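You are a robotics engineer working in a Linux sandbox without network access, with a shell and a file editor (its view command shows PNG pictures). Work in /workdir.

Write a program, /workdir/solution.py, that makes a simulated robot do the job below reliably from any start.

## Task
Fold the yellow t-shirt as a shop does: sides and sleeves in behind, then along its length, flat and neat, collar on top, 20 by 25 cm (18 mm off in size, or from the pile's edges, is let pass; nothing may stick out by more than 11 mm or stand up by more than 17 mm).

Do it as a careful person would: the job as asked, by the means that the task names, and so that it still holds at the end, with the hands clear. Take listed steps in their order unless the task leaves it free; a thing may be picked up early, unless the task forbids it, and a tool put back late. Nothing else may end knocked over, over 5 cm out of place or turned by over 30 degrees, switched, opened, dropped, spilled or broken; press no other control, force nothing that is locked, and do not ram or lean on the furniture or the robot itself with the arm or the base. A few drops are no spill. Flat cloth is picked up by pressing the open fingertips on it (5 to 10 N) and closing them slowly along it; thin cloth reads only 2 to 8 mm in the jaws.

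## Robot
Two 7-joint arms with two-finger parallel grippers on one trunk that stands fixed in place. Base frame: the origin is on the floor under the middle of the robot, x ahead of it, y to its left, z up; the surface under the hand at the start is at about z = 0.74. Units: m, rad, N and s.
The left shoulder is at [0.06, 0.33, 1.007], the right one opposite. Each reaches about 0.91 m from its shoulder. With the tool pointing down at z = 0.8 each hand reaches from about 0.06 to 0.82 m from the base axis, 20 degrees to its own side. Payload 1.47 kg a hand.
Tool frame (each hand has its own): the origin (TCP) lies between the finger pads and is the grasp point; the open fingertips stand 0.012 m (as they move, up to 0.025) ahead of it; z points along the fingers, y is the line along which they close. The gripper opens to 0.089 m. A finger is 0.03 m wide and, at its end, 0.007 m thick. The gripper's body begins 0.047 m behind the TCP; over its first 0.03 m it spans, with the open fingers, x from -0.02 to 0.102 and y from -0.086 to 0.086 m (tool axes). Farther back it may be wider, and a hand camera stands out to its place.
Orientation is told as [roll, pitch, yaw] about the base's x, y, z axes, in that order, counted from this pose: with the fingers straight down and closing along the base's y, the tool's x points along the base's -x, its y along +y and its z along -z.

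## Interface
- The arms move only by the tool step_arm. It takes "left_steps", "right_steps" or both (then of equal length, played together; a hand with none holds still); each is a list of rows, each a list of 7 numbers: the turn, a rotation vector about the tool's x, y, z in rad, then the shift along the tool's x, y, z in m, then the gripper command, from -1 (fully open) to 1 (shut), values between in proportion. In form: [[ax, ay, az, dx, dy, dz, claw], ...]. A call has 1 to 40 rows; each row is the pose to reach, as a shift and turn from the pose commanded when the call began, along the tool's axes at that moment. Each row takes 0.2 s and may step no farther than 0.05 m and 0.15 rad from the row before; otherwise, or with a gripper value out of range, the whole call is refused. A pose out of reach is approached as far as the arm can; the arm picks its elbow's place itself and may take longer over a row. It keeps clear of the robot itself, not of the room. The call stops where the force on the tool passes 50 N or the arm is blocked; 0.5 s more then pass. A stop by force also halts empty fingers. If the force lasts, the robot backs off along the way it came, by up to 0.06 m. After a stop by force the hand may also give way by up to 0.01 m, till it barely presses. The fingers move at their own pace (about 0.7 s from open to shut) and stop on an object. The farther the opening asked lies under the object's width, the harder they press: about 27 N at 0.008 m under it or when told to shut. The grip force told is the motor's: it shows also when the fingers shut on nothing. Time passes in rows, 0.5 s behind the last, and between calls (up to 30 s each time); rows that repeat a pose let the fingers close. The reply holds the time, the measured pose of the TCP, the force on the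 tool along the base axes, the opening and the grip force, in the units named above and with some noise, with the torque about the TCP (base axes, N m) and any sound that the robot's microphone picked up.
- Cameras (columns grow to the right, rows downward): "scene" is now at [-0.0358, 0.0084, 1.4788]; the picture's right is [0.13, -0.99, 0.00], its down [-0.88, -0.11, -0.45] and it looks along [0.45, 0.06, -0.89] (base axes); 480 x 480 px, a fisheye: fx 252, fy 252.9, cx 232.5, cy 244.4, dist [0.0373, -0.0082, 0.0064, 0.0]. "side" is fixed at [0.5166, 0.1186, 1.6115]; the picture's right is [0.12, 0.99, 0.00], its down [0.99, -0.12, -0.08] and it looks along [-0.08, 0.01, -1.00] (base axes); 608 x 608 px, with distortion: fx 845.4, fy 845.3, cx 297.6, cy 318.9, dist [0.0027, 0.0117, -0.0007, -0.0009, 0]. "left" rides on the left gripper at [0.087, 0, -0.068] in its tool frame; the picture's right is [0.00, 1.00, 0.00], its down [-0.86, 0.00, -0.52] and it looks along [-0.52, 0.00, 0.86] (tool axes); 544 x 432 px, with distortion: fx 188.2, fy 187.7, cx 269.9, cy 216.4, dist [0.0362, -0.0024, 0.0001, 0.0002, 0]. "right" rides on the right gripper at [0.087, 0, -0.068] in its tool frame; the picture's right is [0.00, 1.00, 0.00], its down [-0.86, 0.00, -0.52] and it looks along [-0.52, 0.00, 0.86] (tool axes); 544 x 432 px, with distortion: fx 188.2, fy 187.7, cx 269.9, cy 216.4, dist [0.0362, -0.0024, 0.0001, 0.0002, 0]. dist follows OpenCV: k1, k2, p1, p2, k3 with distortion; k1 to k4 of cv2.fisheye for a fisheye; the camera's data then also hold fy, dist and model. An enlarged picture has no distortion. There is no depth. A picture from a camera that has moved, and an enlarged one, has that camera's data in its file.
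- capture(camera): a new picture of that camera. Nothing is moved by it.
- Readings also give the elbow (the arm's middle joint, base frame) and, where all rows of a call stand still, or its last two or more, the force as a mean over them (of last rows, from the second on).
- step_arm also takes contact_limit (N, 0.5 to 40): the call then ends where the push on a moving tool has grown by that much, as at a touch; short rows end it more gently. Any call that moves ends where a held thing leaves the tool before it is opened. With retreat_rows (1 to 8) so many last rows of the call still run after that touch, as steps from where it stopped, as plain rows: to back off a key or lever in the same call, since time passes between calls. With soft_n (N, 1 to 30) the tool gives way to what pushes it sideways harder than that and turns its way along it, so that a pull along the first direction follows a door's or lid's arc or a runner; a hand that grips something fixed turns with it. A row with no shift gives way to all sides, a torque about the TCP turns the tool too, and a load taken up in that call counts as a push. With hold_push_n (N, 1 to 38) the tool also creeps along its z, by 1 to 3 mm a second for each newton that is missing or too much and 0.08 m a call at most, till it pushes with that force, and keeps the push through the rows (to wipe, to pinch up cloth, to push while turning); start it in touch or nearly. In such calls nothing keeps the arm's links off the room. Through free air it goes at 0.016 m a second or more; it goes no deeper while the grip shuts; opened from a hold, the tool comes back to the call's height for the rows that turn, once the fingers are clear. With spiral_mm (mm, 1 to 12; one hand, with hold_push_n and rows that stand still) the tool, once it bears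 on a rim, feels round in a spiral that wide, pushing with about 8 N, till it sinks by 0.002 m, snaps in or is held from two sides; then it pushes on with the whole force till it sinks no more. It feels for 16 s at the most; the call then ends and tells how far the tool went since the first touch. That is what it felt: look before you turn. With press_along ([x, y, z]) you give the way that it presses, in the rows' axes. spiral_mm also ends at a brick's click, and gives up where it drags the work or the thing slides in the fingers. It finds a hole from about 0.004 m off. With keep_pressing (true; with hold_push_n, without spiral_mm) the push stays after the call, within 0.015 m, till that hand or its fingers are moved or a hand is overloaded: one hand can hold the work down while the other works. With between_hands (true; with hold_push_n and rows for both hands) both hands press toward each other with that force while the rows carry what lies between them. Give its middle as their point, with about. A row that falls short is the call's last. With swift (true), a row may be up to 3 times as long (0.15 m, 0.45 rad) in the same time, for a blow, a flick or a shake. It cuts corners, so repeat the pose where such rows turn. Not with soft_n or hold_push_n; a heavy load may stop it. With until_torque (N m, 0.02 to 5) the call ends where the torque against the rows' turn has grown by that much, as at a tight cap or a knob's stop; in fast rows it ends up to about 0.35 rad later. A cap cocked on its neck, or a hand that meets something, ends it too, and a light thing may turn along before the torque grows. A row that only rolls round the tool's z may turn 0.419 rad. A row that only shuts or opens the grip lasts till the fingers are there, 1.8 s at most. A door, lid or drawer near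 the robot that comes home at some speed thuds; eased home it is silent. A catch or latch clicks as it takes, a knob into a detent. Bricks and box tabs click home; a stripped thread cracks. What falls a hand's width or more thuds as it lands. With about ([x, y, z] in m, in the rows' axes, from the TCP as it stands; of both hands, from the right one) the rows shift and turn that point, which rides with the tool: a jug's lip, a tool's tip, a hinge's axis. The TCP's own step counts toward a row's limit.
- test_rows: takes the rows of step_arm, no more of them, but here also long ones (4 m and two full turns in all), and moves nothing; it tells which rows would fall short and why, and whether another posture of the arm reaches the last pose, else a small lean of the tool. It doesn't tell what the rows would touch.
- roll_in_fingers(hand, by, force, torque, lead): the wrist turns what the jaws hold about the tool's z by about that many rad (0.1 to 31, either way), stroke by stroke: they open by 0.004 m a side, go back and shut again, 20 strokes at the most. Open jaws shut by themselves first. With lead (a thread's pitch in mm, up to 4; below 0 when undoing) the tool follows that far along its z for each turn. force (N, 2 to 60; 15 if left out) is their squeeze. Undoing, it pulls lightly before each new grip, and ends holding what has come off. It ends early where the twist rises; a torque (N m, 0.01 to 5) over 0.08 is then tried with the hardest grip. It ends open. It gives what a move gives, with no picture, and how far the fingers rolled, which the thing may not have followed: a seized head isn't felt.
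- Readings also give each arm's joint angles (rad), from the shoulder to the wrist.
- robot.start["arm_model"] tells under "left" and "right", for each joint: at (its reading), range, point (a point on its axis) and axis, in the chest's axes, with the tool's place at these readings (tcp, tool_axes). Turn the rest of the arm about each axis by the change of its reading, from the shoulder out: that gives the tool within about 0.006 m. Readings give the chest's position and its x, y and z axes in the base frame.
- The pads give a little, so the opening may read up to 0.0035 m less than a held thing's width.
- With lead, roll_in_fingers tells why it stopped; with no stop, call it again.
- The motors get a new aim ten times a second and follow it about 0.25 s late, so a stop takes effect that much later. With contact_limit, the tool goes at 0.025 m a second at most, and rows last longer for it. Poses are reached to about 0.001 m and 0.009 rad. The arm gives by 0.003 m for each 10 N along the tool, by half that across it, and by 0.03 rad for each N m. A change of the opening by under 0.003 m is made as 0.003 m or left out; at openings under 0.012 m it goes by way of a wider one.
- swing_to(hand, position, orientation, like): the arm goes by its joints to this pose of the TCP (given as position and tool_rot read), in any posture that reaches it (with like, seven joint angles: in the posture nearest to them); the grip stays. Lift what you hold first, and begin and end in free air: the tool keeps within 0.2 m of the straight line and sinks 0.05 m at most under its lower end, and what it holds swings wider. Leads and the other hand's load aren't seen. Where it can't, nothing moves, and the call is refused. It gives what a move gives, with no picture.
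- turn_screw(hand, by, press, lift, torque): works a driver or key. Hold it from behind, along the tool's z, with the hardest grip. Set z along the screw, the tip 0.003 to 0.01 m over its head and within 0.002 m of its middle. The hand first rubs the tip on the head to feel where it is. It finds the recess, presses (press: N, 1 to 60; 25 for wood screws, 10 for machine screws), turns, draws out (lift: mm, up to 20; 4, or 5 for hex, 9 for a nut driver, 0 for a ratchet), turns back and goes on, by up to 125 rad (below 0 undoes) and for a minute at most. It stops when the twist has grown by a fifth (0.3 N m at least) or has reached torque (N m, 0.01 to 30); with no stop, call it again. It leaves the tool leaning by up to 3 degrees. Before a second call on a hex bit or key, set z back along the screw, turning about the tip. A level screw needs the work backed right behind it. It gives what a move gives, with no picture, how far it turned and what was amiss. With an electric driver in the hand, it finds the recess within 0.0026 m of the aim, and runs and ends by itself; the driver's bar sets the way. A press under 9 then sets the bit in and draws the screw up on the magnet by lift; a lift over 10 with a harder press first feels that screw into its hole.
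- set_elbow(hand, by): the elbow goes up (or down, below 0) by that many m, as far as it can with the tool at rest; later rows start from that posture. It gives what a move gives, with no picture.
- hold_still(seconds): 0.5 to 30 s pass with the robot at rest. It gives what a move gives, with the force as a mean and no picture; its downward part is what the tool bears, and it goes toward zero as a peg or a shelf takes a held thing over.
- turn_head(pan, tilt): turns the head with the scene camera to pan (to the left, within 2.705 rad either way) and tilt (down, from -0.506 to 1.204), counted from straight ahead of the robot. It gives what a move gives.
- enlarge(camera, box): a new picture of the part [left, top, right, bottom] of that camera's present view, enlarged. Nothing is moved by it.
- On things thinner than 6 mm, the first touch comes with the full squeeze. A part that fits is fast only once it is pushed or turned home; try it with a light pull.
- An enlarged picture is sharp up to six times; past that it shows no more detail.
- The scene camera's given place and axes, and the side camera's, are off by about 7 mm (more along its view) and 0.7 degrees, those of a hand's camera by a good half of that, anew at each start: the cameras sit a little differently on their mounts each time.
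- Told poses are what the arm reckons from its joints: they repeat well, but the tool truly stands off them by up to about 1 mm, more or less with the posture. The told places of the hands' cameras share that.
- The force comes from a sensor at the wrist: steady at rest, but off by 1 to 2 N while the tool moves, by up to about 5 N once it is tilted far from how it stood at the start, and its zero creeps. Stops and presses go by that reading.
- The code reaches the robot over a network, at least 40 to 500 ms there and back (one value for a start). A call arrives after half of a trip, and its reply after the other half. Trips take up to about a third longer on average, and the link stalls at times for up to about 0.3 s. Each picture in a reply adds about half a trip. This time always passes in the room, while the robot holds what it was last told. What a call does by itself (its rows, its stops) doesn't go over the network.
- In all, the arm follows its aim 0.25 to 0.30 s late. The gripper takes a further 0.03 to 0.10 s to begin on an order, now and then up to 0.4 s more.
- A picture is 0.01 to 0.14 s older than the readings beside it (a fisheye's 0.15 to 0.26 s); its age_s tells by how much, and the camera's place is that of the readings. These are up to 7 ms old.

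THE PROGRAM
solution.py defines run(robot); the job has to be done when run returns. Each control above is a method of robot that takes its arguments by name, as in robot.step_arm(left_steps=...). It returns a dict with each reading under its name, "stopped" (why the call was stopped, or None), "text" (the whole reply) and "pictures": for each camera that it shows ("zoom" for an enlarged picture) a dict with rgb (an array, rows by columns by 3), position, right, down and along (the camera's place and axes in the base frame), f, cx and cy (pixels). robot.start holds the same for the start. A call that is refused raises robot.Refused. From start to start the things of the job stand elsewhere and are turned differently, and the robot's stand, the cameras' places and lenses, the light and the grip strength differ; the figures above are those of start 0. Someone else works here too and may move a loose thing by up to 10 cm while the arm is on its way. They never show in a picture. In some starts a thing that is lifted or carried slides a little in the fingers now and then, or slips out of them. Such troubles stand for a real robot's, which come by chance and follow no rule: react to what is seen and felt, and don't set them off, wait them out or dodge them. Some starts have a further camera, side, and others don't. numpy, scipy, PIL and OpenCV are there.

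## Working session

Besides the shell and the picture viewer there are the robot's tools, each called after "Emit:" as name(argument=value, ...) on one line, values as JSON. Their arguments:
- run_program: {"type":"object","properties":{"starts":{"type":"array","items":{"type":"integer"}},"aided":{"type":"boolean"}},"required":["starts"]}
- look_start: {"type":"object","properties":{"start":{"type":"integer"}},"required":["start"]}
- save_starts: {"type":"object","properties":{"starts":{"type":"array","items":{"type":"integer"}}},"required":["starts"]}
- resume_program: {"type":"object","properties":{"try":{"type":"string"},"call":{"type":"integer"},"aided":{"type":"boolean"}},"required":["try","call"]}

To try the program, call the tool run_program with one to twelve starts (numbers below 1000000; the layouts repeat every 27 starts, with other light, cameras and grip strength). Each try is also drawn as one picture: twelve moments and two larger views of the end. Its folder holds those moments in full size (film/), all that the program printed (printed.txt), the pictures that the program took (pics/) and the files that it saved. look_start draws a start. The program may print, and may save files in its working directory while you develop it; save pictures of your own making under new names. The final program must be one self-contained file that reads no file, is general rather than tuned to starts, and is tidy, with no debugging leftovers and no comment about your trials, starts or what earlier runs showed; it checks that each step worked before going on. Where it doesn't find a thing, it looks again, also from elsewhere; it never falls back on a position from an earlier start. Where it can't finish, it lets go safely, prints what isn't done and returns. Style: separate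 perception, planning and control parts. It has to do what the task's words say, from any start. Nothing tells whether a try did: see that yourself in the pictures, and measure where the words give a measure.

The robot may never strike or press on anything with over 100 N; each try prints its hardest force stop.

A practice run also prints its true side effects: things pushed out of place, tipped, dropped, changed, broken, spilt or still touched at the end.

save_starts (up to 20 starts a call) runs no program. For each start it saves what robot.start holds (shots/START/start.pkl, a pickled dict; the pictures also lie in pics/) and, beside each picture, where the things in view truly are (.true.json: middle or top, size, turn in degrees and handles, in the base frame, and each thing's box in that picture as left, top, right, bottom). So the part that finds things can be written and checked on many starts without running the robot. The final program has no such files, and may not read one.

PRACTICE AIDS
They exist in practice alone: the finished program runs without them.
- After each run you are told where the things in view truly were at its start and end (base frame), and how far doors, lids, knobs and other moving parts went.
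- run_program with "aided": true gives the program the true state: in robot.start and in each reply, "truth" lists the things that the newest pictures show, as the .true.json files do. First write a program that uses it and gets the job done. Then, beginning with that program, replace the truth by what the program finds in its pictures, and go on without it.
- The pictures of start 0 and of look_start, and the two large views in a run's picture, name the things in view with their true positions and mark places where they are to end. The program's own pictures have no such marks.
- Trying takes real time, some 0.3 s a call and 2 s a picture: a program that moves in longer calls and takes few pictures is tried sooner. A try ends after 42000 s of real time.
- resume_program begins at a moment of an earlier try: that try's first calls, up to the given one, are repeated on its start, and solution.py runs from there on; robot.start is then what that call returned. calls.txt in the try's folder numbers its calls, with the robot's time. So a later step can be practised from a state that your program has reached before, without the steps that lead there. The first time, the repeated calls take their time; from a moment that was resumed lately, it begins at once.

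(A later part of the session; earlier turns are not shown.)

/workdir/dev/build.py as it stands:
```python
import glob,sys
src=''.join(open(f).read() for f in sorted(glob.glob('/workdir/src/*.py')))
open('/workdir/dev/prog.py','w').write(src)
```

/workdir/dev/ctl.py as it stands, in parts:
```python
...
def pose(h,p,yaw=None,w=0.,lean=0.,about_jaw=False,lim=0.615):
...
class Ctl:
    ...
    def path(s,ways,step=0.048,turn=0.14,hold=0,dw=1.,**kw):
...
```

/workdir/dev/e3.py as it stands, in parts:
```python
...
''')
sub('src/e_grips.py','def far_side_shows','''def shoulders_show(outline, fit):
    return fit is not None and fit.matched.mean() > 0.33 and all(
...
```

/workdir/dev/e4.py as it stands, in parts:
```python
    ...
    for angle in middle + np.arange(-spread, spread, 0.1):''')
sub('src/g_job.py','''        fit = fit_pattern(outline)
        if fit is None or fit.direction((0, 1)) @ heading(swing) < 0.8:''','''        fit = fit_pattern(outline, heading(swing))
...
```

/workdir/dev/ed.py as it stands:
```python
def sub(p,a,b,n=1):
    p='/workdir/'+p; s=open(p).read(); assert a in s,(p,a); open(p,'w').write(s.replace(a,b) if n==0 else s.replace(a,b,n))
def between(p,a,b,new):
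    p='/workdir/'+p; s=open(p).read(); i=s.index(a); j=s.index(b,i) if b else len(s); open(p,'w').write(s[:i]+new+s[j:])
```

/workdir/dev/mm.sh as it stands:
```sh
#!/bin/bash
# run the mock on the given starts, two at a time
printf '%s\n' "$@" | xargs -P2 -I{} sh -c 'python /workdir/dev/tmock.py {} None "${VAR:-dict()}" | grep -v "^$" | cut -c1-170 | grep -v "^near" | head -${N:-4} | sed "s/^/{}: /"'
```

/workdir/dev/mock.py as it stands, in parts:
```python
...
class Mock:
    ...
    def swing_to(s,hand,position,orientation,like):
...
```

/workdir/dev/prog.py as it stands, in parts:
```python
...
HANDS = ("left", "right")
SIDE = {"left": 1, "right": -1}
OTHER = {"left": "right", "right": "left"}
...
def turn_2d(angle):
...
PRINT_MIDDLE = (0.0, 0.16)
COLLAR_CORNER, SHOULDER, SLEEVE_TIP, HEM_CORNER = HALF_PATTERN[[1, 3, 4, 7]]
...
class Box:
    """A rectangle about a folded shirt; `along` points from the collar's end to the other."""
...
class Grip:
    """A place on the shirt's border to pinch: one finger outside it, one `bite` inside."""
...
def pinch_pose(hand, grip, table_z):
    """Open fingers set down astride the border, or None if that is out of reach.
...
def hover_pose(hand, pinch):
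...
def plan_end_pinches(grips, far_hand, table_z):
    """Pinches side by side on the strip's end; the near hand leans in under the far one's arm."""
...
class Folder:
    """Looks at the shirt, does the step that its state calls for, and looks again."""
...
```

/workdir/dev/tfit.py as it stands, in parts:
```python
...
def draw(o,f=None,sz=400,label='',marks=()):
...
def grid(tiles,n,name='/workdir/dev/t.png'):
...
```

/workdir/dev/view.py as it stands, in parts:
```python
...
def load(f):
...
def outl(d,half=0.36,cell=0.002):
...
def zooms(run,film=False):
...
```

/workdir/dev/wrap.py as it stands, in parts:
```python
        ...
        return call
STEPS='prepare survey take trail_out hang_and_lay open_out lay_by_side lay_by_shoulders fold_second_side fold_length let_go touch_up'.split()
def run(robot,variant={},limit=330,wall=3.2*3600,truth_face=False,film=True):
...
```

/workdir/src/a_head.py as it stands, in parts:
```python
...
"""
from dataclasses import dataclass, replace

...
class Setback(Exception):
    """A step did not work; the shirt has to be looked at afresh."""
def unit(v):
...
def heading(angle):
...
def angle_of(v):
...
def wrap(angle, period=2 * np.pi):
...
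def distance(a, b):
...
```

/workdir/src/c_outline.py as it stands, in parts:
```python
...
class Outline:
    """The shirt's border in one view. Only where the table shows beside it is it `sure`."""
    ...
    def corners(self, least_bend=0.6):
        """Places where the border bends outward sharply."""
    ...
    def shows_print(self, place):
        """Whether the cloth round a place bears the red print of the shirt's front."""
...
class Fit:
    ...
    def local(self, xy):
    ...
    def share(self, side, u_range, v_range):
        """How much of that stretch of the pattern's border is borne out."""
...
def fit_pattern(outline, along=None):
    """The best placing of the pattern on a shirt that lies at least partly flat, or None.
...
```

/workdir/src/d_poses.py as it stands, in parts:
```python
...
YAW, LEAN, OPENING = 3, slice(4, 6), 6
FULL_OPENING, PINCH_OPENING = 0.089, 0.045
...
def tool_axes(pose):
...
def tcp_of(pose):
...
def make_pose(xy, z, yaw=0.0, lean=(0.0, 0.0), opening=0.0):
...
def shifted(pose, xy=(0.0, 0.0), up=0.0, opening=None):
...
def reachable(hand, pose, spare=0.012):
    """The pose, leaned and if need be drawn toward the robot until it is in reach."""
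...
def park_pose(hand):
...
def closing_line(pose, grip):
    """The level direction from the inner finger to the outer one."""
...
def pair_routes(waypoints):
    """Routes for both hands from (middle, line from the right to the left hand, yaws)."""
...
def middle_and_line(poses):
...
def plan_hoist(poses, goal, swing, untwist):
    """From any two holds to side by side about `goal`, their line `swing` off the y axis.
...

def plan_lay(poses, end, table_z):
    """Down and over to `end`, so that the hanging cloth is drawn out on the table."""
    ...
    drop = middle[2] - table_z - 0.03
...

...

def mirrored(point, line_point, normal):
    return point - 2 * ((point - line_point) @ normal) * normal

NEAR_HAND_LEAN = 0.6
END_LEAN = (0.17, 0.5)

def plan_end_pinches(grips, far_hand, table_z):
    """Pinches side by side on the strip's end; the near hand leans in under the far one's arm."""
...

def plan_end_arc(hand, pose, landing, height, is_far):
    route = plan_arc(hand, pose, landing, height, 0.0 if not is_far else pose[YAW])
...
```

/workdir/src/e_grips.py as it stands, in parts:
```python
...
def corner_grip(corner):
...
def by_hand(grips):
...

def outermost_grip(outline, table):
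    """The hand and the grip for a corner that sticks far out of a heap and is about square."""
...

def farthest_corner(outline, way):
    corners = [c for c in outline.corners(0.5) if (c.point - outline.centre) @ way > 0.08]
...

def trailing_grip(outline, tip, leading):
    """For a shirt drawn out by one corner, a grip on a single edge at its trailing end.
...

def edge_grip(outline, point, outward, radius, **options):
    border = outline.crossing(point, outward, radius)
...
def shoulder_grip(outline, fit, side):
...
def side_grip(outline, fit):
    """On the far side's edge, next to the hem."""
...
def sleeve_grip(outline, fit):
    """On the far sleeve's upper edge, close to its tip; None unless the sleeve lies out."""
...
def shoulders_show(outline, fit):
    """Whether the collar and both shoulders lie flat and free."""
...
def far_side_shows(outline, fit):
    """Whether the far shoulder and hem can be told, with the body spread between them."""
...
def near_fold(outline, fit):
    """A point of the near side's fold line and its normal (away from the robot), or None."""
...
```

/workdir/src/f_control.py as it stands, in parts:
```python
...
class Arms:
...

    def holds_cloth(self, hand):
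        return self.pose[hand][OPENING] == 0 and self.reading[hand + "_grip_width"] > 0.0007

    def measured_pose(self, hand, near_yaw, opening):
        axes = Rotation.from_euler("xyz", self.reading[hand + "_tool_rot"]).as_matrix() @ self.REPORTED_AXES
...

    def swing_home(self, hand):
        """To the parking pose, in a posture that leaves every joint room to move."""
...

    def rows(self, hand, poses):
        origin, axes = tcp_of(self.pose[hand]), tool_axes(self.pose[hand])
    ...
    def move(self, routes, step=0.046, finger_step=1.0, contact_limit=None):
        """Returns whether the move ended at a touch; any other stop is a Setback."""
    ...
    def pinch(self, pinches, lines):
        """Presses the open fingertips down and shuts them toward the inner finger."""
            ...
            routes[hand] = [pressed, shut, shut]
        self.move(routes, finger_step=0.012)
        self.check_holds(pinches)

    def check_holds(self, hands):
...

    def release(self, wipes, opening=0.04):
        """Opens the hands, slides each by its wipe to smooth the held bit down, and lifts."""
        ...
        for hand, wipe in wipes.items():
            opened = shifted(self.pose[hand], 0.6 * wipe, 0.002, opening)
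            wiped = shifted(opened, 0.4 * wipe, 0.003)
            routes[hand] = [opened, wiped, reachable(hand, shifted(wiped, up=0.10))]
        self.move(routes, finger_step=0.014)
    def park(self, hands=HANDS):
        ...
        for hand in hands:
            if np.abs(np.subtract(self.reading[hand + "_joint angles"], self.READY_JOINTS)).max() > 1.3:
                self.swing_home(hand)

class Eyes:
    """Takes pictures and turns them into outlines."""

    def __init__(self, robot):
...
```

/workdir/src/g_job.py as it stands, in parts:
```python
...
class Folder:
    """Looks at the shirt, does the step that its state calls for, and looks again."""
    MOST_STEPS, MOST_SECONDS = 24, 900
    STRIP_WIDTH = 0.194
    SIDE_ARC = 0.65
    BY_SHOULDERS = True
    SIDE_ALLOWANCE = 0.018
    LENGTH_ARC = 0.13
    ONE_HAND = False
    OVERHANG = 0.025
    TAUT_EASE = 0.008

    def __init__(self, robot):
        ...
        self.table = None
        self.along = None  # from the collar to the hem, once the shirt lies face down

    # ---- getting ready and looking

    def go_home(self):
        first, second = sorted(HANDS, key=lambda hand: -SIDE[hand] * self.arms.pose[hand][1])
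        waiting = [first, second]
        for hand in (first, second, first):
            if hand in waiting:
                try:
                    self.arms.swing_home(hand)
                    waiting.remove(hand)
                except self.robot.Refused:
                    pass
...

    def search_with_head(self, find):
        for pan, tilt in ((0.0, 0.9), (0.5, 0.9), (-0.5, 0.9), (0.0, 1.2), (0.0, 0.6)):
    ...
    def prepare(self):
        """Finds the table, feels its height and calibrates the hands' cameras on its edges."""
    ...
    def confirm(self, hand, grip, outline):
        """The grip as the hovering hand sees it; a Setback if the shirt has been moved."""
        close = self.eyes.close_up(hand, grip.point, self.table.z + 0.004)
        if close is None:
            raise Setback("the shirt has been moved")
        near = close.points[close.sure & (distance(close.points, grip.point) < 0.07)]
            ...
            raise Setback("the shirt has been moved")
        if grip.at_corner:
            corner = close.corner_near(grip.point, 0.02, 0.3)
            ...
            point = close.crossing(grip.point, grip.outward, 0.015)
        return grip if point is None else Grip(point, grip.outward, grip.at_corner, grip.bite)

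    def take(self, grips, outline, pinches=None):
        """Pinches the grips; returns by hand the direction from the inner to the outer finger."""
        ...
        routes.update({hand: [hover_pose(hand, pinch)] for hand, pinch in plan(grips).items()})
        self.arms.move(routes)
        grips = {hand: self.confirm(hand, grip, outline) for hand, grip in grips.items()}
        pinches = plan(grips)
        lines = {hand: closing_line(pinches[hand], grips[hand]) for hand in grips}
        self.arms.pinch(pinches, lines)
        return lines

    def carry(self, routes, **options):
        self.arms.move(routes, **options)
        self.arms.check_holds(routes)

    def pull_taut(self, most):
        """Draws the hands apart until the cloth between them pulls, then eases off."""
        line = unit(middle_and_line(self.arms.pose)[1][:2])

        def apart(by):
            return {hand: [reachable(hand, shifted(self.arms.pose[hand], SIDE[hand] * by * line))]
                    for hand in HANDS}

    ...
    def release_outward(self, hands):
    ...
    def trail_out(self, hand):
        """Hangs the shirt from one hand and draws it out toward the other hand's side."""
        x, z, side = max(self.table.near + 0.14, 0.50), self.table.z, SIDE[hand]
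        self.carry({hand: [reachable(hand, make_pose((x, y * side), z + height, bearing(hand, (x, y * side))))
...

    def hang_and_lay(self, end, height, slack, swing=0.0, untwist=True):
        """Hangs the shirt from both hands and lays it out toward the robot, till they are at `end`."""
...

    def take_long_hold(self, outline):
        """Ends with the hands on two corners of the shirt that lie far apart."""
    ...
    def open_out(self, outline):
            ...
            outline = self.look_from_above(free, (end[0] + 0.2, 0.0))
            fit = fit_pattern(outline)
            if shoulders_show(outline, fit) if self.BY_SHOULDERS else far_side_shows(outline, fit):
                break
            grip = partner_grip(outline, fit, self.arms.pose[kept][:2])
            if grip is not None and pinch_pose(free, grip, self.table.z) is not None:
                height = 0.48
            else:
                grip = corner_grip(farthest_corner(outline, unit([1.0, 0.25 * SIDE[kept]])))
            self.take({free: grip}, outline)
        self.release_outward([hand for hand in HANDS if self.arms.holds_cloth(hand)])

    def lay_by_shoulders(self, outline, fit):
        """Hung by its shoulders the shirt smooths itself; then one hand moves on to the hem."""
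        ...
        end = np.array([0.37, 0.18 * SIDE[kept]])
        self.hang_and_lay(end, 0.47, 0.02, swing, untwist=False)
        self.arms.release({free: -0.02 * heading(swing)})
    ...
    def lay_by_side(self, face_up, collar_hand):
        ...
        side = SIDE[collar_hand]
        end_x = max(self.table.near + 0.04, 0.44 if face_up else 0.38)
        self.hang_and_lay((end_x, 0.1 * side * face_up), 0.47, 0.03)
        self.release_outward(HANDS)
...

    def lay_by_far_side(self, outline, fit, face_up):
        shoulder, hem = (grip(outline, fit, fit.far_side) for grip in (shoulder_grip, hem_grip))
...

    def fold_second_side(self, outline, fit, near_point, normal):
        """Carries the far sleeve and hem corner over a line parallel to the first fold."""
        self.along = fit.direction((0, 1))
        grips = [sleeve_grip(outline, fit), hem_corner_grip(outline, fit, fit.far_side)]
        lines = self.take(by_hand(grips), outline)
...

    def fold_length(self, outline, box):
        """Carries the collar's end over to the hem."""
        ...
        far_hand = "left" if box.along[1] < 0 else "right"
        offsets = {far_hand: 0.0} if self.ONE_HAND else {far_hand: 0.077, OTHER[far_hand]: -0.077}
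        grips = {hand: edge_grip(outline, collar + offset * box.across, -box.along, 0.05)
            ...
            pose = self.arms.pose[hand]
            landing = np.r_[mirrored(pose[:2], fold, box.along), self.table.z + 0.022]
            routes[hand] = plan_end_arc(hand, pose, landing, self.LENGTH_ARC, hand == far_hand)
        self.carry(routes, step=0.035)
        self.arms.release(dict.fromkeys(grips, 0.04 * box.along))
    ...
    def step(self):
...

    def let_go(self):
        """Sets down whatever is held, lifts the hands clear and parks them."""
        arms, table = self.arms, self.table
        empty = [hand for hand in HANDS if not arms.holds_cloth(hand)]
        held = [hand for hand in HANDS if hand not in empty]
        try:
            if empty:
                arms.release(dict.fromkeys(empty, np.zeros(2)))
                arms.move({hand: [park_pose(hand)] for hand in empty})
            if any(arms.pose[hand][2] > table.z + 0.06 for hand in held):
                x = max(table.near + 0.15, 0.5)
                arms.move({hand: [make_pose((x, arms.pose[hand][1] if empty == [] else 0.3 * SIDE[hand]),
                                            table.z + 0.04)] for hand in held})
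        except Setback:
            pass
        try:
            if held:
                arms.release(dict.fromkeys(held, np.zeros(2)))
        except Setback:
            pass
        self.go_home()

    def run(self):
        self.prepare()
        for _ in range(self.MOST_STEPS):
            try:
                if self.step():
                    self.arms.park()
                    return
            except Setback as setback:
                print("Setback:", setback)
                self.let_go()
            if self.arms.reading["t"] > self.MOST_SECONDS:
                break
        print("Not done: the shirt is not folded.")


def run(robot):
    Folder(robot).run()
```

View /workdir/dev/t.png

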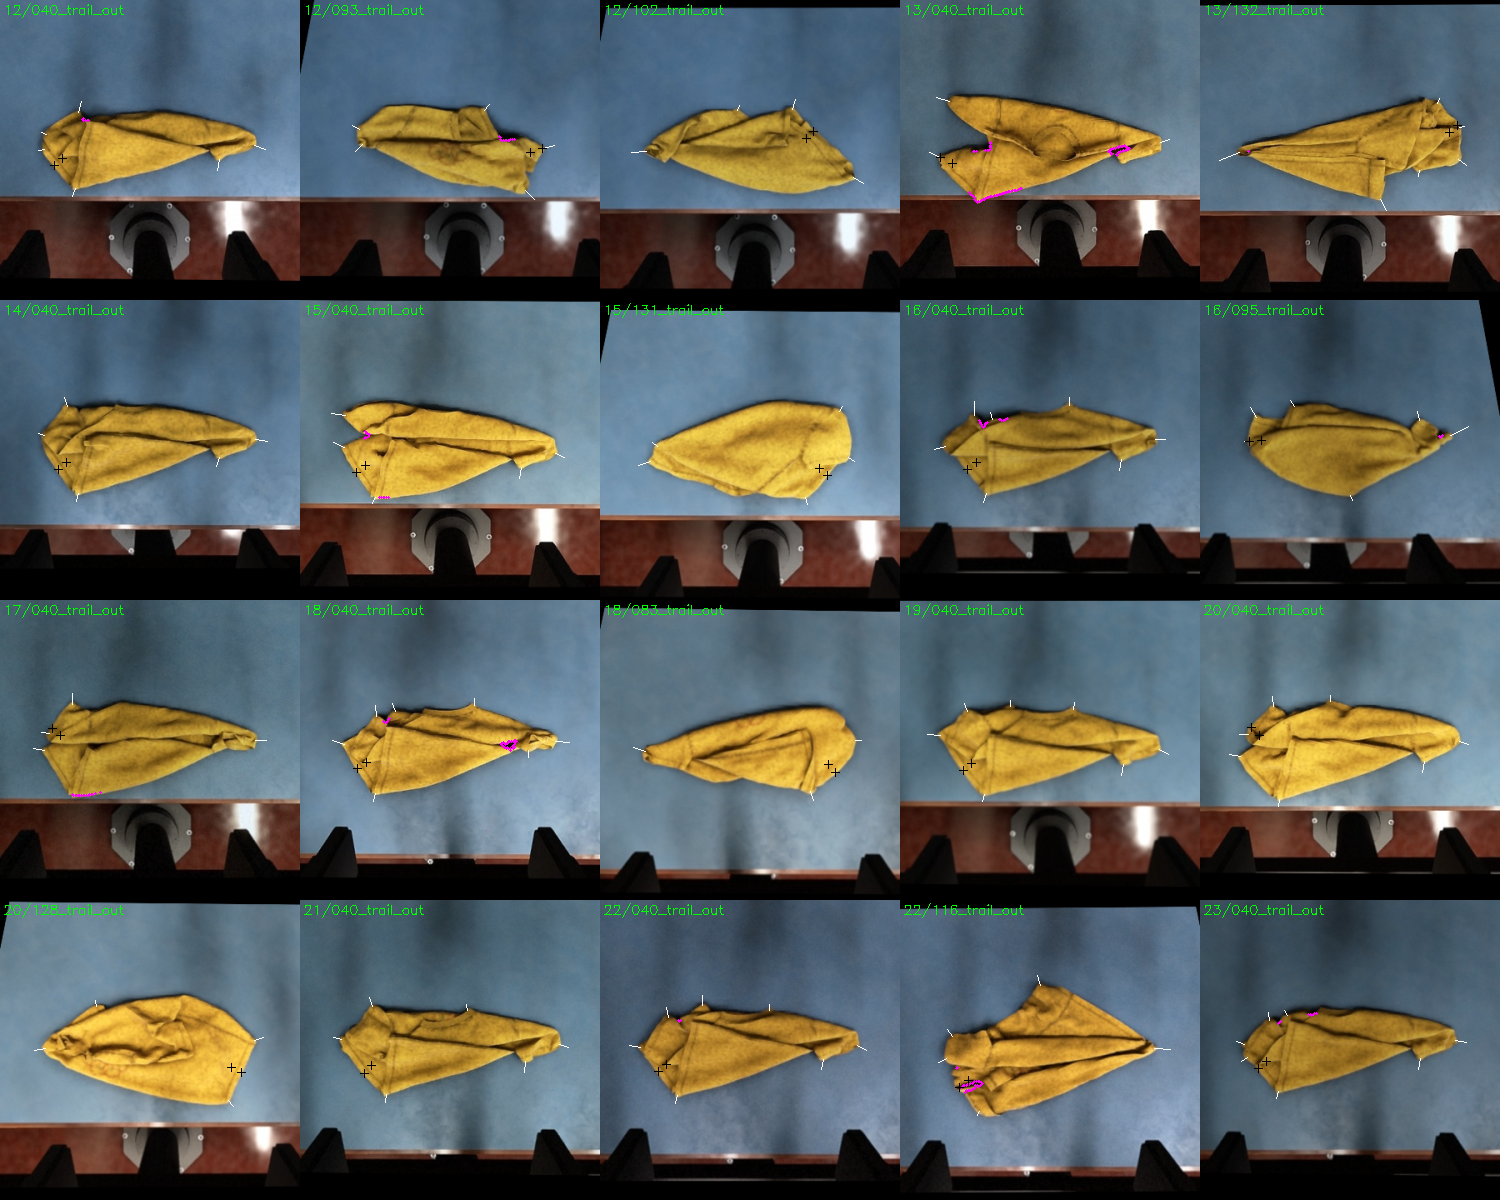

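```bash
cd /workdir/dev; cat > /tmp/e2.py <<'EOF'
import sys; sys.path.insert(0,'/workdir/dev')
from ed import *
G='src/e_grips.py'
between(G,'def trailing_grip','def edge_grip','''def end_grips(outline, way):
    """For a shirt drawn out by one corner, grips on that corner and on the end that trails `way`.

    Corners may lie on each other at the trailing tip, so where that end is wide the edge
    between its widest place and the tip is taken."""
    tip, leading = (farthest_corner(outline, sign * way) for sign in (1, -1))
    flanks = [c for c in outline.corners() if 0.04 < (tip.point - c.point) @ way < 0.17]
    across = [abs((c.point - leading.point) @ way[::-1]) for c in flanks]
    if max(across, default=0.0) < 0.07:
        return corner_grip(leading), corner_grip(tip)
    widest = flanks[np.argmax(across)].point
    ring = np.abs(distance(outline.points, widest) - 0.072) < Outline.SPACING
    place = np.argmax(np.where(ring, outline.points @ way, -np.inf))
    outward = unit(outline.points[place] - widest)[::-1] * [1, -1]
    return corner_grip(leading), Grip(outline.points[place], outward * np.sign(outward @ outline.normals[place]))


''')
between(G,'def outermost_grip','def farthest_corner','''def is_sleeve_tip(corner, fit):
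    if fit is None or fit.matched.mean() < 0.36:
        return False
    u, v = fit.local(corner.point)
    return distance((abs(u), v), SLEEVE_TIP) < 0.03 and fit.share(np.sign(u), (0.1, 0.3), (0.0, 0.21)) > 0.6


def outermost_grip(outline, fit, table):
    """The hand and the grip for a sleeve's tip, or else a square corner that sticks far out."""
    def merit(corner):
        return (distance(corner.point, outline.centre) - 0.03 * abs(corner.bend - np.pi / 2)
                + 0.15 * is_sleeve_tip(corner, fit))

    for corner in sorted(outline.corners(0.4), key=merit, reverse=True):
        for hand in sorted(HANDS, key=lambda hand: -SIDE[hand] * corner.point[1]):
            grip = corner_grip(corner)
            if corner.point[0] > table.near + 0.01 and pinch_pose(hand, grip, table.z) is not None:
                return hand, grip
    raise Setback("no corner of the shirt is in reach")


''')
J='src/g_job.py'
between(J,'    def take_long_hold','    def lay_by_shoulders','''    def open_out(self, outline, fit):
        """Draws the shirt out by one corner, then hangs it by both ends and lays it down."""
        self.along, self.flips_left = None, 0
        hand, grip = outermost_grip(outline, fit, self.table)
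        for tries_left in (2, 1, 0):
            self.take({hand: grip}, outline)
            outline = self.trail_out(hand)
            way = np.array([0.0, SIDE[hand]])
            grip = corner_grip(farthest_corner(outline, way))
            if np.ptp(outline.points @ way) > 0.45 or not tries_left:
                break
        self.take(by_hand(end_grips(outline, way)), outline)
        span = distance(*(self.arms.pose[hand][:2] for hand in HANDS))
        self.hang_and_lay((max(self.table.near + 0.035, 0.37), 0.0), 0.41, np.clip((0.6 - span) / 2, 0.01, 0.1))
        self.release_outward(HANDS)

''')
sub(J,'max(self.table.near + 0.14, 0.50)','max(self.table.near + 0.175, 0.50)')
sub(J,'''        self.along = None
        self.take(by_hand([shoulder_grip''','''        self.along, self.flips_left = None, self.MOST_FLIPS
        self.take(by_hand([shoulder_grip''')
sub(J,'''once the shirt lies face down
''','''once the shirt lies face down
        self.flips_left = 0  # how often a side may be laid anew before the shirt is shaken out again
''')
between(J,'        fit = fit_pattern(outline)\n        if not far_side_shows','    def let_go','''        fit = fit_pattern(outline)
        if not (self.flips_left and far_side_shows(outline, fit) and self.fold_a_side(outline, fit)):
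            if shoulders_show(outline, fit):
                self.lay_by_shoulders(outline, fit)
            else:
                self.open_out(outline, fit)
        return False

''')
between(J,'    def lay_by_far_side','    def fold_second_side','''    def fold_a_side(self, outline, fit):
        """Goes on with a smooth shirt whose far side shows; returns False if it is given up."""
        face_up = outline.shows_print(fit.place(PRINT_MIDDLE))
        fold = None if face_up or self.along is None else near_fold(outline, fit)
        if fold is not None and sleeve_grip(outline, fit) is not None:
            self.fold_second_side(outline, fit, *fold)
            return True
        self.flips_left -= not face_up
        if self.flips_left:
            shoulder, hem = (grip(outline, fit, fit.far_side) for grip in (shoulder_grip, hem_grip))
            self.along = None
            self.take(by_hand([shoulder, hem]), outline)
            self.lay_by_side(face_up, "left" if shoulder.point[1] > hem.point[1] else "right")
        return self.flips_left > 0

''')
sub(J,'MOST_STEPS, MOST_SECONDS = 24, 900','MOST_STEPS, MOST_SECONDS, MOST_FLIPS = 30, 900, 3')
sub(J,'    BY_SHOULDERS = True\n','')
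sub(J,'    ONE_HAND = False\n','')
sub(J,'{far_hand: 0.0} if self.ONE_HAND else {far_hand: 0.077, OTHER[far_hand]: -0.077}','{far_hand: 0.077, OTHER[far_hand]: -0.077}')
sub(J,'hem_corner_grip(outline, fit, fit.far_side)]','side_grip(outline, fit)]')
sub(J,'Grip(point, grip.outward, grip.at_corner, grip.bite)','replace(grip, point=point)')
EOF
python /tmp/e2.py; python build.py
cat > t1.py <<'EOF'
from view import *
tiles=[]
class T: near=0.2; z=0.74
for run in ('005','006'):
  for k in range(24):
    fs=zooms(f'/workdir/runs/{run}_start{k}')
    for i,f in enumerate(fs):
        d=load(f); o=outl(d); t=d['truth']; C=np.array(t['own_corners'])[:,:2]
        if i==0:
            h,g=outermost_grip(o,fit_pattern(o),T); print(k,h,distance(C,g.point).argmin(),end='; ')
        if 'trail_out' in f and i==1 and run=='006':
            way=np.array([0,1. if d['cam']=='left' else -1]); g=end_grips(o,way)[1]; print('[',distance(C,g.point).round(2)[1:3],np.ptp(o.points@way).round(2),']')
        elif o and i>1 and 'trail' not in f:
            ft=fit_pattern(o)
            if shoulders_show(o,ft): tiles.append(draw(o,ft,200,f.split('start')[-1][:-9],[shoulder_grip(o,ft,s).point for s in (1,-1)]))
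grid(tiles,8); print(len(tiles))
EOF
python t1.py
```

```text
0 left 3; 1 left 3; 2 left 3; 3 left 3; 4 left 3; 5 left 3; 6 left 3; 7 left 3; 8 left 3; 9 left 3; 10 right 3; 11 left 3; 12 left 3; [ [0.05 0.07] 0.51 ]
13 left 3; [ [0.01 0.13] 0.53 ]
14 left 3; [ [0.06 0.08] 0.51 ]
15 left 3; [ [0.06 0.13] 0.51 ]
16 left 3; [ [0.08 0.08] 0.51 ]
17 left 3; [ [0.06 0.02] 0.51 ]
18 left 3; [ [0.05 0.04] 0.51 ]
19 left 3; [ [0.1  0.06] 0.53 ]
20 left 3; [ [0.05 0.11] 0.52 ]
21 left 3; [ [0.09 0.09] 0.52 ]
22 left 3; [ [0.07 0.05] 0.52 ]
23 left 3; [ [0.06 0.05] 0.51 ]
30
```

View /workdir/dev/t.png

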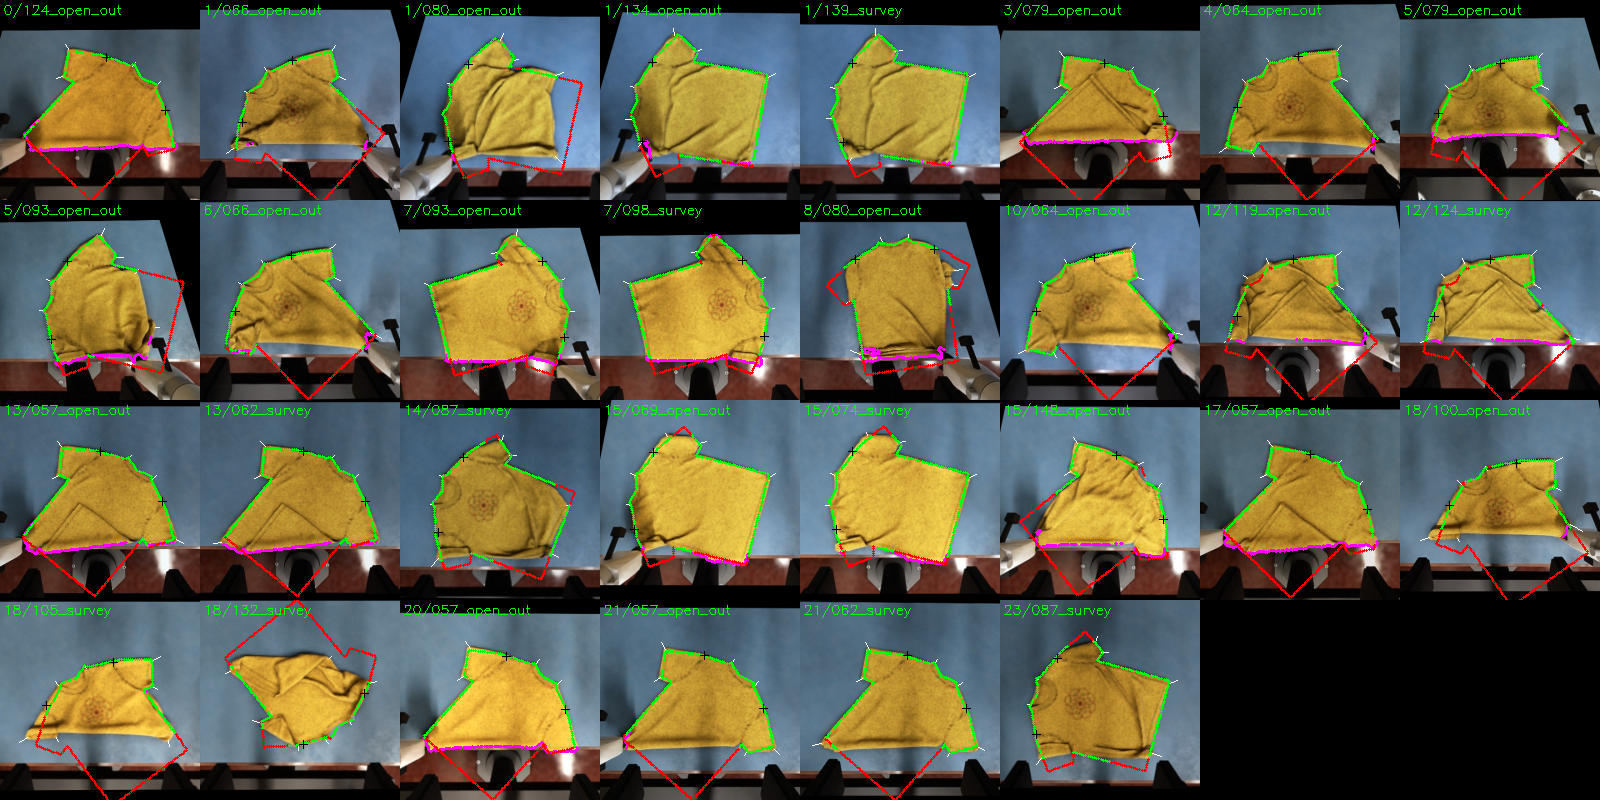

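```bash
cd /workdir/dev; cat > /tmp/e3.py <<'EOF'
import sys; sys.path.insert(0,'/workdir/dev')
from ed import *
J='src/g_job.py'; D='src/d_poses.py'; C='src/f_control.py'; G='src/e_grips.py'
between(D,'def plan_lay','def mirrored','''def plan_lay(poses, end, table_z, length):
    """Down and over to `end`, so that the `length` of cloth that hangs is drawn out on the table."""
    middle, line = middle_and_line(poses)
    profile = ((0.03, length - 0.02), (0.5, 0.56 * length), (0.87, 0.06), (1.0, 0.018))
    return pair_routes([(np.r_[middle[:2] + share * (end - middle[:2]), table_z + height],
                         line * [1, 1, 0], {hand: poses[hand][YAW] for hand in HANDS})
                        for share, height in profile])


def plan_arc(hand, pose, landing, height):
    """Carries a held edge over a fold line to the pose `landing`."""
    return [reachable(hand, shifted(pose + (1 - np.cos(angle)) / 2 * (landing - pose), up=height * np.sin(angle)))
            for angle in np.linspace(0, np.pi, 9)[1:]]


''')
between(D,'NEAR_HAND_LEAN = 0.6','def plan_end_pinches','''def flap_landing(pose, line, fold, normal, z):
    """Where a pinch that closed along `line` ends when its flap is turned over, and its new line.

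    The fingers end pointing at the fold, so that the bit they hold falls away from it."""
    turn = 2 * wrap(angle_of(normal) - angle_of(line))
    line = heading(angle_of(line) + turn)
    return make_pose(mirrored(pose[:2], fold, normal), z, pose[YAW] + turn, LANDING_LEAN * line), line


NEAR_HAND_LEAN, LANDING_LEAN = 0.6, 0.35
END_LEAN = (0.17, 0.5)


''')
between(D,'def plan_end_arc',None,'''def end_landing(hand, pose, place, z, is_far):
    if is_far:
        return make_pose(place, z, pose[YAW])
    return make_pose(place, z, 0.0, (END_LEAN[0], -END_LEAN[1] * SIDE[hand]))
''')
# control
between(C,'    def holds_cloth','    def measured_pose','''    def holds_cloth(self, hand, least_thickness=0.0):
        return self.pose[hand][OPENING] == 0 and self.reading[hand + "_grip_width"] > max(least_thickness, 0.0007)

''')
between(C,'    def swing_home','    def rows','''    def swing(self, hand, pose):
        """To the pose, in a posture that leaves every joint room to move; False if that is refused."""
        turn = Rotation.from_matrix(tool_axes(pose) @ self.REPORTED_AXES).as_euler("xyz")
        try:
            self.reading = self.robot.swing_to(hand=hand, position=tcp_of(pose).tolist(),
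                                               orientation=turn.tolist(), like=list(self.READY_JOINTS))
        except self.robot.Refused:
            return False
        self.pose[hand] = self.measured_pose(hand, pose[YAW], self.pose[hand][OPENING])
        return True

    def unwind(self, hand, most):
        """Takes up the ready posture again if the arm has wound away from it."""
        drift = np.abs(np.subtract(self.reading[hand + "_joint angles"], self.READY_JOINTS))
        if np.any(drift > most):
            self.swing(hand, self.pose[hand])

''')
between(C,"            if np.abs(np.subtract(self.reading[hand + \"_joint angles\"]","\n\nclass Eyes","            self.unwind(hand, 1.3)\n")
sub(C,'''        self.move(routes, finger_step=0.012)
        self.check_holds(pinches)
''','''        self.move(routes, finger_step=0.012)
''')
# job
between(J,'    def go_home','    def search_with_head','''    def go_home(self):
        first, second = sorted(HANDS, key=lambda hand: -SIDE[hand] * self.arms.pose[hand][1])
        done = self.arms.swing(first, park_pose(first))
        self.arms.swing(second, park_pose(second))
        if not done:
            self.arms.swing(first, park_pose(first))
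        self.arms.park()

''')
between(J,'        self.arms.move(routes)\n        grips = {hand: self.confirm','    def carry','''        self.arms.move(routes)
        for hand in grips:
            self.arms.unwind(hand, [1.7, np.inf, 1.7] + [np.inf] * 4)
        grips = {hand: self.confirm(hand, grip, outline) for hand, grip in grips.items()}
        self.alarms, lines, missing = 0, {}, grips
        for tries_left in (2, 1, 0):
            pinches = plan(missing)
            lines.update({hand: closing_line(pinches[hand], missing[hand]) for hand in missing})
            self.arms.pinch(pinches, lines)
            missing = {hand: replace(grip, bite=min(grip.bite + 0.005, 0.036)) for hand, grip in missing.items()
                       if not self.arms.holds_cloth(hand, grip.least_thickness)}
            if not missing or not tries_left:
                break
            self.arms.release({hand: 0.03 * lines[hand] for hand in missing}, lift=0.03)
        self.arms.check_holds(grips)
        return lines

''')
sub(C,'def release(self, wipes, opening=0.04):','def release(self, wipes, lift=0.10):')
sub(C,'0.002, opening)','0.002, PINCH_OPENING - 0.005)')
sub(C,'shifted(wiped, up=0.10)','shifted(wiped, up=lift)')
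between(J,'        if close is None:\n','        if grip.at_corner','''        near = [] if close is None else close.points[close.sure & (distance(close.points, grip.point) < 0.07)]
        if len(near) < 5 or np.median(cKDTree(outline.points).query(near)[0]) > 0.012 * (1 + self.alarms):
            self.alarms += 1
            raise Setback("the shirt is not where it was seen")
''')
sub(J,'''shaken out again
''','''shaken out again
        self.alarms = 0  # how often in a row a close look has disagreed with the survey
''')
between(J,'    def hang_and_lay','    def open_out','''    def hang_and_lay(self, end, length, slack, swing=0.0, untwist=True):
        """Hangs the shirt from both hands and lays it out toward the robot, till they are at `end`."""
        start = end + min(0.52, (0.88 - end[0])) * heading(swing)
        self.carry(plan_hoist(self.arms.pose, np.r_[start, self.table.z + length + 0.05], swing, untwist))
        self.pull_taut(slack)
        self.carry(plan_lay(self.arms.pose, np.asarray(end), self.table.z, length))

''')
sub(J,'0.0), 0.41, np.clip','0.0), 0.36, np.clip')
sub(J,'self.hang_and_lay(end, 0.47, 0.02, swing','self.hang_and_lay(end, 0.43, 0.02, swing')
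sub(J,'''max(self.table.near + 0.04, 0.44 if face_up else 0.38)''','''max(self.table.near + 0.03, self.FOLD_X)''')
sub(J,'face_up), 0.47, 0.03)','face_up), 0.405, 0.03)')
sub(J,'    TAUT_EASE','    FOLD_X = 0.40\n    TAUT_EASE')
sub(J,'SIDE_ALLOWANCE = 0.018','SIDE_ALLOWANCE = 0.012')
sub(J,'OVERHANG = 0.025','OVERHANG = 0.015')
between(J,'        grips = [sleeve_grip(outline, fit), side','    def fold_length','''        sleeve, side = sleeve_grip(outline, fit), side_grip(outline, fit)
        if side is None:
            raise Setback("the hem's corner does not show")
        grips = by_hand([sleeve, side])
        lines = self.take(grips, outline)
        pleat = np.clip(SLEEVE_TIP[0] - 0.025 - abs(fit.local(sleeve.point)[0]), 0.0, 0.04)
        fold, routes, wipes = near_point + (self.STRIP_WIDTH + self.SIDE_ALLOWANCE / 2) * normal, {}, {}
        for hand, grip in grips.items():
            pull, height = (pleat, 0.028) if grip is sleeve else (0.0, 0.015)
            start = shifted(self.arms.pose[hand], pull * normal, 0.012)
            landing, line = flap_landing(start, lines[hand], fold, normal, self.table.z + height)
            routes[hand] = [reachable(hand, start),
                            *plan_arc(hand, start, landing, self.SIDE_ARC * (start[:2] - fold) @ normal)]
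            wipes[hand] = -0.035 * line
        self.carry(routes, step=0.03)
        self.arms.release(wipes)

''')
between(J,'            landing = np.r_[mirrored(pose[:2], fold, box.along)','        self.carry(routes, step=0.035)','''            landing = end_landing(hand, pose, mirrored(pose[:2], fold, box.along), self.table.z + 0.022, hand == far_hand)
            routes[hand] = plan_arc(hand, pose, landing, self.LENGTH_ARC)
''')
between(J,'    def let_go','\n\ndef run(robot)','''    def let_go(self):
        """Sets down on the table whatever is held, then lifts the hands clear and parks them."""
        arms = self.arms
        held = [hand for hand in HANDS if arms.holds_cloth(hand)]
        shut = [hand for hand in HANDS if hand not in held and arms.pose[hand][OPENING] == 0]
        with suppress(Setback):
            if shut:
                arms.release(dict.fromkeys(shut, np.zeros(2)))
            arms.park([hand for hand in HANDS if hand not in held])
        with suppress(Setback):
            if any(arms.pose[hand][2] > self.table.z + 0.06 for hand in held):
                x = max(self.table.near + 0.15, 0.5)
                arms.move({hand: [make_pose((x, 0.2 * SIDE[hand]), self.table.z + 0.05)] for hand in held})
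        with suppress(Setback):
            if held:
                arms.release(dict.fromkeys(held, np.zeros(2)))
        try:
            arms.park()
        except Setback:
            with suppress(Setback):
                self.go_home()

    def run(self):
        for _ in range(self.MOST_STEPS):
            try:
                if self.table is None:
                    self.prepare()
                if self.step():
                    self.arms.park()
                    return
            except Setback as setback:
                print("Setback:", setback)
                self.let_go()
            if self.arms.reading["t"] > self.MOST_SECONDS:
                break
        self.let_go()
        print("Not done: the shirt is not folded.")
''')
sub('src/a_head.py','from dataclasses','from contextlib import suppress\nfrom dataclasses')
EOF
python /tmp/e3.py; python build.py; cat tmock.py; grep -n "grip_width" mock.py stub.py | head
```

```text
import sys,os,shutil; sys.path.insert(0,'/workdir/dev')
from mock import *
import wrap
k=int(sys.argv[1]); flat=eval(sys.argv[2]); var=eval(sys.argv[3]) if len(sys.argv)>3 else {}
d=f'/tmp/m_start{k}'; shutil.rmtree(d,ignore_errors=True); os.makedirs(d); os.chdir(d); m=Mock(k,flat); wrap.run(m,var,limit=float(os.environ.get('LIM',330)))
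T,M=pickle.load(open('calib.pk','rb')); print('near',round(m.near,3),'clear',round(m.clear,3),'calib err',[(M[h]-m.err[h]).round(4).tolist() for h in M],T.z,'calls',m.calls)
print(*m.warn[::max(1,len(m.warn)//8)],sep='\n'); os.system('grep -E "^Setback|Error|line" log.txt | head -12')
mock.py:67:            r.update({h+'_position':p,h+'_tool_rot':Rot.from_matrix(R@R0).as_euler('xyz'),h+'_force':[0,0,max(0,ZT+0.003-tip[2])*1500],h+'_grip_width':max(a.w,0.003*(h in s.cloth.pins)),h+'_joint angles':a.q.copy(),h+'_elbow':pts[3]})
stub.py:17:            R=rpy(s.r[h+'_tool_rot']); s.r[h+'_position']=np.array(s.r[h+'_position'])+R@r[3:6]; s.r[h+'_tool_rot']=Rot.from_matrix(R@Rot.from_rotvec(r[:3]).as_matrix()@R0.T).as_euler('xyz'); s.r[h+'_grip_width']=max(0.003,(1-r[6])/2*0.089)
```

```bash
cd /workdir/dev; sed -i 's/0.003\*(h in s.cloth.pins)/0.004*(h in s.cloth.pins)/' mock.py; sed -i 's/lay_by_side lay_by_shoulders/lay_by_side lay_by_shoulders/' wrap.py; N=7 ./mm.sh 0 1 2 3 10 12 13 18
```

```text
1: open_out@41 open_out@91 shoulders@140 first@170 second_side@190 length@217 end 253.4 folded to 0.191 by 0.237 m, stick-out 0.016
1: 201 left err 0.000 jump 0.18 q [-0.4  0.   0.7  2.6  0.7  0.4 -2.8] at [0.47 0.21 0.8 ]
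1: 203 left err 0.005 jump 0.03 q [-0.5  0.1  0.7  2.6  0.8  0.2 -3.1] at [0.45 0.22 0.77]
1: 204 right err 0.000 jump 0.09 q [ 1.6  0.4 -0.9  2.5  0.3  0.1 -1.1] at [ 0.47 -0.1   0.76]
1: 205 left err 0.000 jump 0.12 q [-0.6 -0.4  0.6  2.6  0.7  0.8 -2.9] at [0.44 0.25 0.88]
1: 231 arms gap 0.018 [array([ 0.55, -0.04,  0.88]), array([ 0.4 , -0.02,  0.88])]
1: 232 right err 0.000 jump 0.13 q [-1.1  0.5  1.5  2.7 -0.7  0.1  1. ] at [ 0.4  -0.07  0.81]
0: open_out@41 shoulders@112 flip@145 first@172 flip@198 first@224 flip@253 first@282 open_out@301 LIMIT end 331.6
0: 265 left err 0.000 jump 0.51 q [ 1.5 -0.2 -1.2  2.6 -0.4  0.6  0.6] at [0.4  0.22 0.79]
2: open_out@42 shoulders@91 first@122 second_side@142 length@168 end 198.6 folded to 0.185 by 0.268 m, stick-out 0.025
2: 153 left err 0.000 jump 0.16 q [-1.1  0.3  1.2  2.7 -0.2  0.1 -2.3] at [0.46 0.21 0.77]
2: 155 left err 0.000 jump 0.06 q [-1.3  0.3  1.3  2.7 -0.2  0.1 -2.3] at [0.45 0.22 0.77]
2: 160 left err 0.000 jump 0.10 q [-2.8  0.4  2.5  2.2 -0.2  1.2 -0.6] at [0.42 0.46 1.  ]
2: 160 left err 0.000 jump 0.10 q [-2.9  0.4  2.6  2.1 -0.2  1.3 -0.4] at [0.42 0.49 1.02]
2: 180 arms gap 0.017 [array([ 0.55, -0.05,  0.87]), array([ 0.4 , -0.03,  0.87])]
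2: 180 arms gap 0.011 [array([ 0.55, -0.1 ,  0.83]), array([ 0.39, -0.07,  0.83])]
3: open_out@42 shoulders@88 first@118 flip@145 first@171 second_side@190 length@219 end 249.6 folded to 0.197 by 0.267 m, stick-out 0.020
3: 206 right err 0.000 jump 0.09 q [-0.7  0.2  0.9  2.6  0.6  0.2 -2.9] at [ 0.48 -0.23  0.77]
3: 206 right err 0.000 jump 0.18 q [-0.8 -0.2  1.   2.6  0.8  0.6 -3. ] at [ 0.48 -0.23  0.84]
3: 208 right err 0.000 jump 0.12 q [-0.8 -0.4  0.9  2.5  0.8  0.8 -2.8] at [ 0.47 -0.24  0.88]
3: 231 arms gap 0.016 [array([0.42, 0.06, 0.85]), array([0.58, 0.08, 0.85])]
3: 231 arms gap 0.012 [array([0.42, 0.08, 0.8 ]), array([0.58, 0.11, 0.81])]
3: 233 arms gap 0.012 [array([0.42, 0.1 , 0.78]), array([0.58, 0.12, 0.78])]
10: open_out@41 shoulders@89 first@119 flip@149 first@176 second_side@194 length@224 end 254.6 folded to 0.193 by 0.249 m, stick-out 0.022
10: 196 right err 0.000 jump 0.19 q [ 2.8 -1.1 -2.   1.2 -0.9  1.4 -0.7] at [ 0.66 -0.12  0.82]
10: 236 arms gap 0.017 [array([ 0.55, -0.04,  0.88]), array([ 0.4 , -0.02,  0.88])]
10: 236 arms gap 0.011 [array([ 0.55, -0.09,  0.85]), array([ 0.4 , -0.06,  0.85])]
10: 236 arms gap 0.008 [array([ 0.54, -0.12,  0.81]), array([ 0.39, -0.09,  0.8 ])]
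10: 238 arms gap 0.007 [array([ 0.54, -0.13,  0.78]), array([ 0.39, -0.1 ,  0.78])]
10: 238 arms gap 0.007 [array([ 0.54, -0.15,  0.78]), array([ 0.39, -0.12,  0.78])]
12: open_out@42 shoulders@89 first@119 open_out@139 shoulders@190 flip@221 first@247 second_side@269 length@295 end 329.0 folded to 0.198 by 0.225 m, stick-out 0.006
12: 307 arms gap 0.018 [array([ 0.63, -0.03,  0.88]), array([ 0.48, -0.01,  0.88])]
12: 307 arms gap 0.013 [array([ 0.63, -0.06,  0.87]), array([ 0.48, -0.04,  0.87])]
12: 307 arms gap 0.008 [array([ 0.63, -0.08,  0.85]), array([ 0.48, -0.06,  0.85])]
12: 307 arms gap 0.003 [array([ 0.63, -0.1 ,  0.83]), array([ 0.48, -0.08,  0.83])]
12: 307 arms gap 0.002 [array([ 0.62, -0.11,  0.81]), array([ 0.48, -0.08,  0.8 ])]
12: 308 arms gap 0.000 [array([ 0.62, -0.12,  0.78]), array([ 0.48, -0.09,  0.78])]
13: open_out@42 shoulders@113 first@142 flip@169 first@196 second_side@214 length@244 end 274.6 folded to 0.192 by 0.240 m, stick-out 0.020
13: 216 right err 0.000 jump 0.21 q [ 2.9 -1.1 -2.1  1.2 -0.8  1.4 -0.8] at [ 0.67 -0.12  0.82]
13: 256 arms gap 0.018 [array([ 0.56, -0.04,  0.88]), array([ 0.41, -0.02,  0.88])]
13: 256 arms gap 0.015 [array([ 0.56, -0.06,  0.87]), array([ 0.4 , -0.04,  0.87])]
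13: 256 arms gap 0.012 [array([ 0.55, -0.08,  0.85]), array([ 0.4 , -0.06,  0.85])]
13: 256 arms gap 0.009 [array([ 0.55, -0.11,  0.83]), array([ 0.4 , -0.08,  0.83])]
13: 256 arms gap 0.008 [array([ 0.55, -0.11,  0.81]), array([ 0.4 , -0.08,  0.8 ])]
18: Setback: the shirt did not spread out
18: open_out@42 shoulders@90 let_go@113 open_out@124 shoulders@176 first@206 flip@232 first@262 second_side@284 length@310 LIMIT end 334.4
18: 126 right err 0.000 jump 0.19 q [ 2.9 -1.  -2.2  1.3 -0.7  1.3 -0.4] at [ 0.65 -0.1   0.82]
18: 302 left err 0.000 jump 0.10 q [-2.8  0.4  2.6  2.2 -0.1  1.2 -0.7] at [0.43 0.45 1.  ]
18: 302 left err 0.000 jump 0.10 q [-2.9  0.4  2.6  2.2 -0.2  1.3 -0.5] at [0.42 0.47 1.01]
18: 303 left err 0.000 jump 0.10 q [-3.   0.3  2.6  2.1 -0.2  1.3 -0.3] at [0.42 0.5  1.03]
18: 322 arms gap 0.014 [array([ 0.55, -0.06,  0.87]), array([ 0.4 , -0.04,  0.87])]
```

```bash
cd /workdir; cp solution.py dev/solution_batch.py; cat > dev/dry.py <<'EOF'
import prog as P, numpy as np, os, time
from prog import *
def run(robot):
    k=int(os.getcwd().split('start')[-1]); f=Folder(robot); A=f.arms; f.go_home(); Z=0.74+0.085; t0=time.time()
    geo={12:(0.40,1,0.0),3:(0.44,1,0.0),15:(0.48,1,0.1),2:(0.40,-1,0.1),13:(0.44,-1,-0.1),17:(0.42,1,-0.12)}[k]
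    x0,side,ang=geo; along=turn_2d(ang)@[0,-side]; box=Box(np.array([x0+0.1,0.1*side]),along,0.2,0.46,0); far='left' if side>0 else 'right'
    worst=[0,0]; out=[]
    def go(routes,tag,**o):
        n=max(map(len,routes.values())); e=[]
        for i in range(0,n,2):
            try: A.move({h:r[i:i+2] for h,r in routes.items()},**o)
            except Setback as s: e.append(str(s)[:60]); break
            e.append(max(round(1000*distance(A.measured_pose(h,*A.pose[h][[YAW,OPENING]])[:3],A.pose[h][:3])) for h in routes))
        out.append(f"{tag}{e} q6 {[round(A.reading[h+'_joint angles'][5],1) for h in HANDS]} t{A.reading['t']:.0f}")
    n=box.across
    sl=Grip(box.centre-0.12*along+0.24*n,unit(0.59*n-0.81*along)); hm=Grip(box.centre+0.205*along+0.168*n,n,bite=0.02)
    gs=by_hand([sl,hm]); ps={h:pinch_pose(h,g,Z) for h,g in gs.items()}; ls={h:closing_line(ps[h],gs[h]) for h in gs}
    go({h:[p] for h,p in ps.items()},'side'); fold=box.centre+0.1*n; R={}
    for h in HANDS:
        l,line=flap_landing(ps[h],ls[h],fold,n,Z+0.02); R[h]=plan_arc(h,ps[h],l,0.65*(ps[h][:2]-fold)@n)
    go(R,'arc',step=0.03); A.park()
    collar=box.centre-along*0.21
    gs={far:Grip(collar+0.077*n,-along),OTHER[far]:Grip(collar-0.077*n,-along)}; ps=plan_end_pinches(gs,far,Z)
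    go({h:[hover_pose(h,p)] for h,p in ps.items()},'hover'); go({h:[p] for h,p in ps.items()},'pinch')
    R={h:plan_arc(h,shifted(ps[h],opening=0.0),end_landing(h,ps[h],mirrored(ps[h][:2],box.centre+0.02*along,along),Z+0.022,h==far),0.13) for h in ps}
    go(R,'arc',step=0.035)
    try: A.release(dict.fromkeys(gs,0.04*along)); A.park([OTHER[far]]); A.park()
    except Setback as s: out.append(str(s))
    print(geo,*out,f"wall {time.time()-t0:.0f} at {time.strftime('%H:%M:%S')}",sep=' | ')
EOF
cat > solution.py <<'EOF'
import sys
sys.path.insert(0,'/workdir/dev')
from dry import run
EOF
```

```text
(no output)
```

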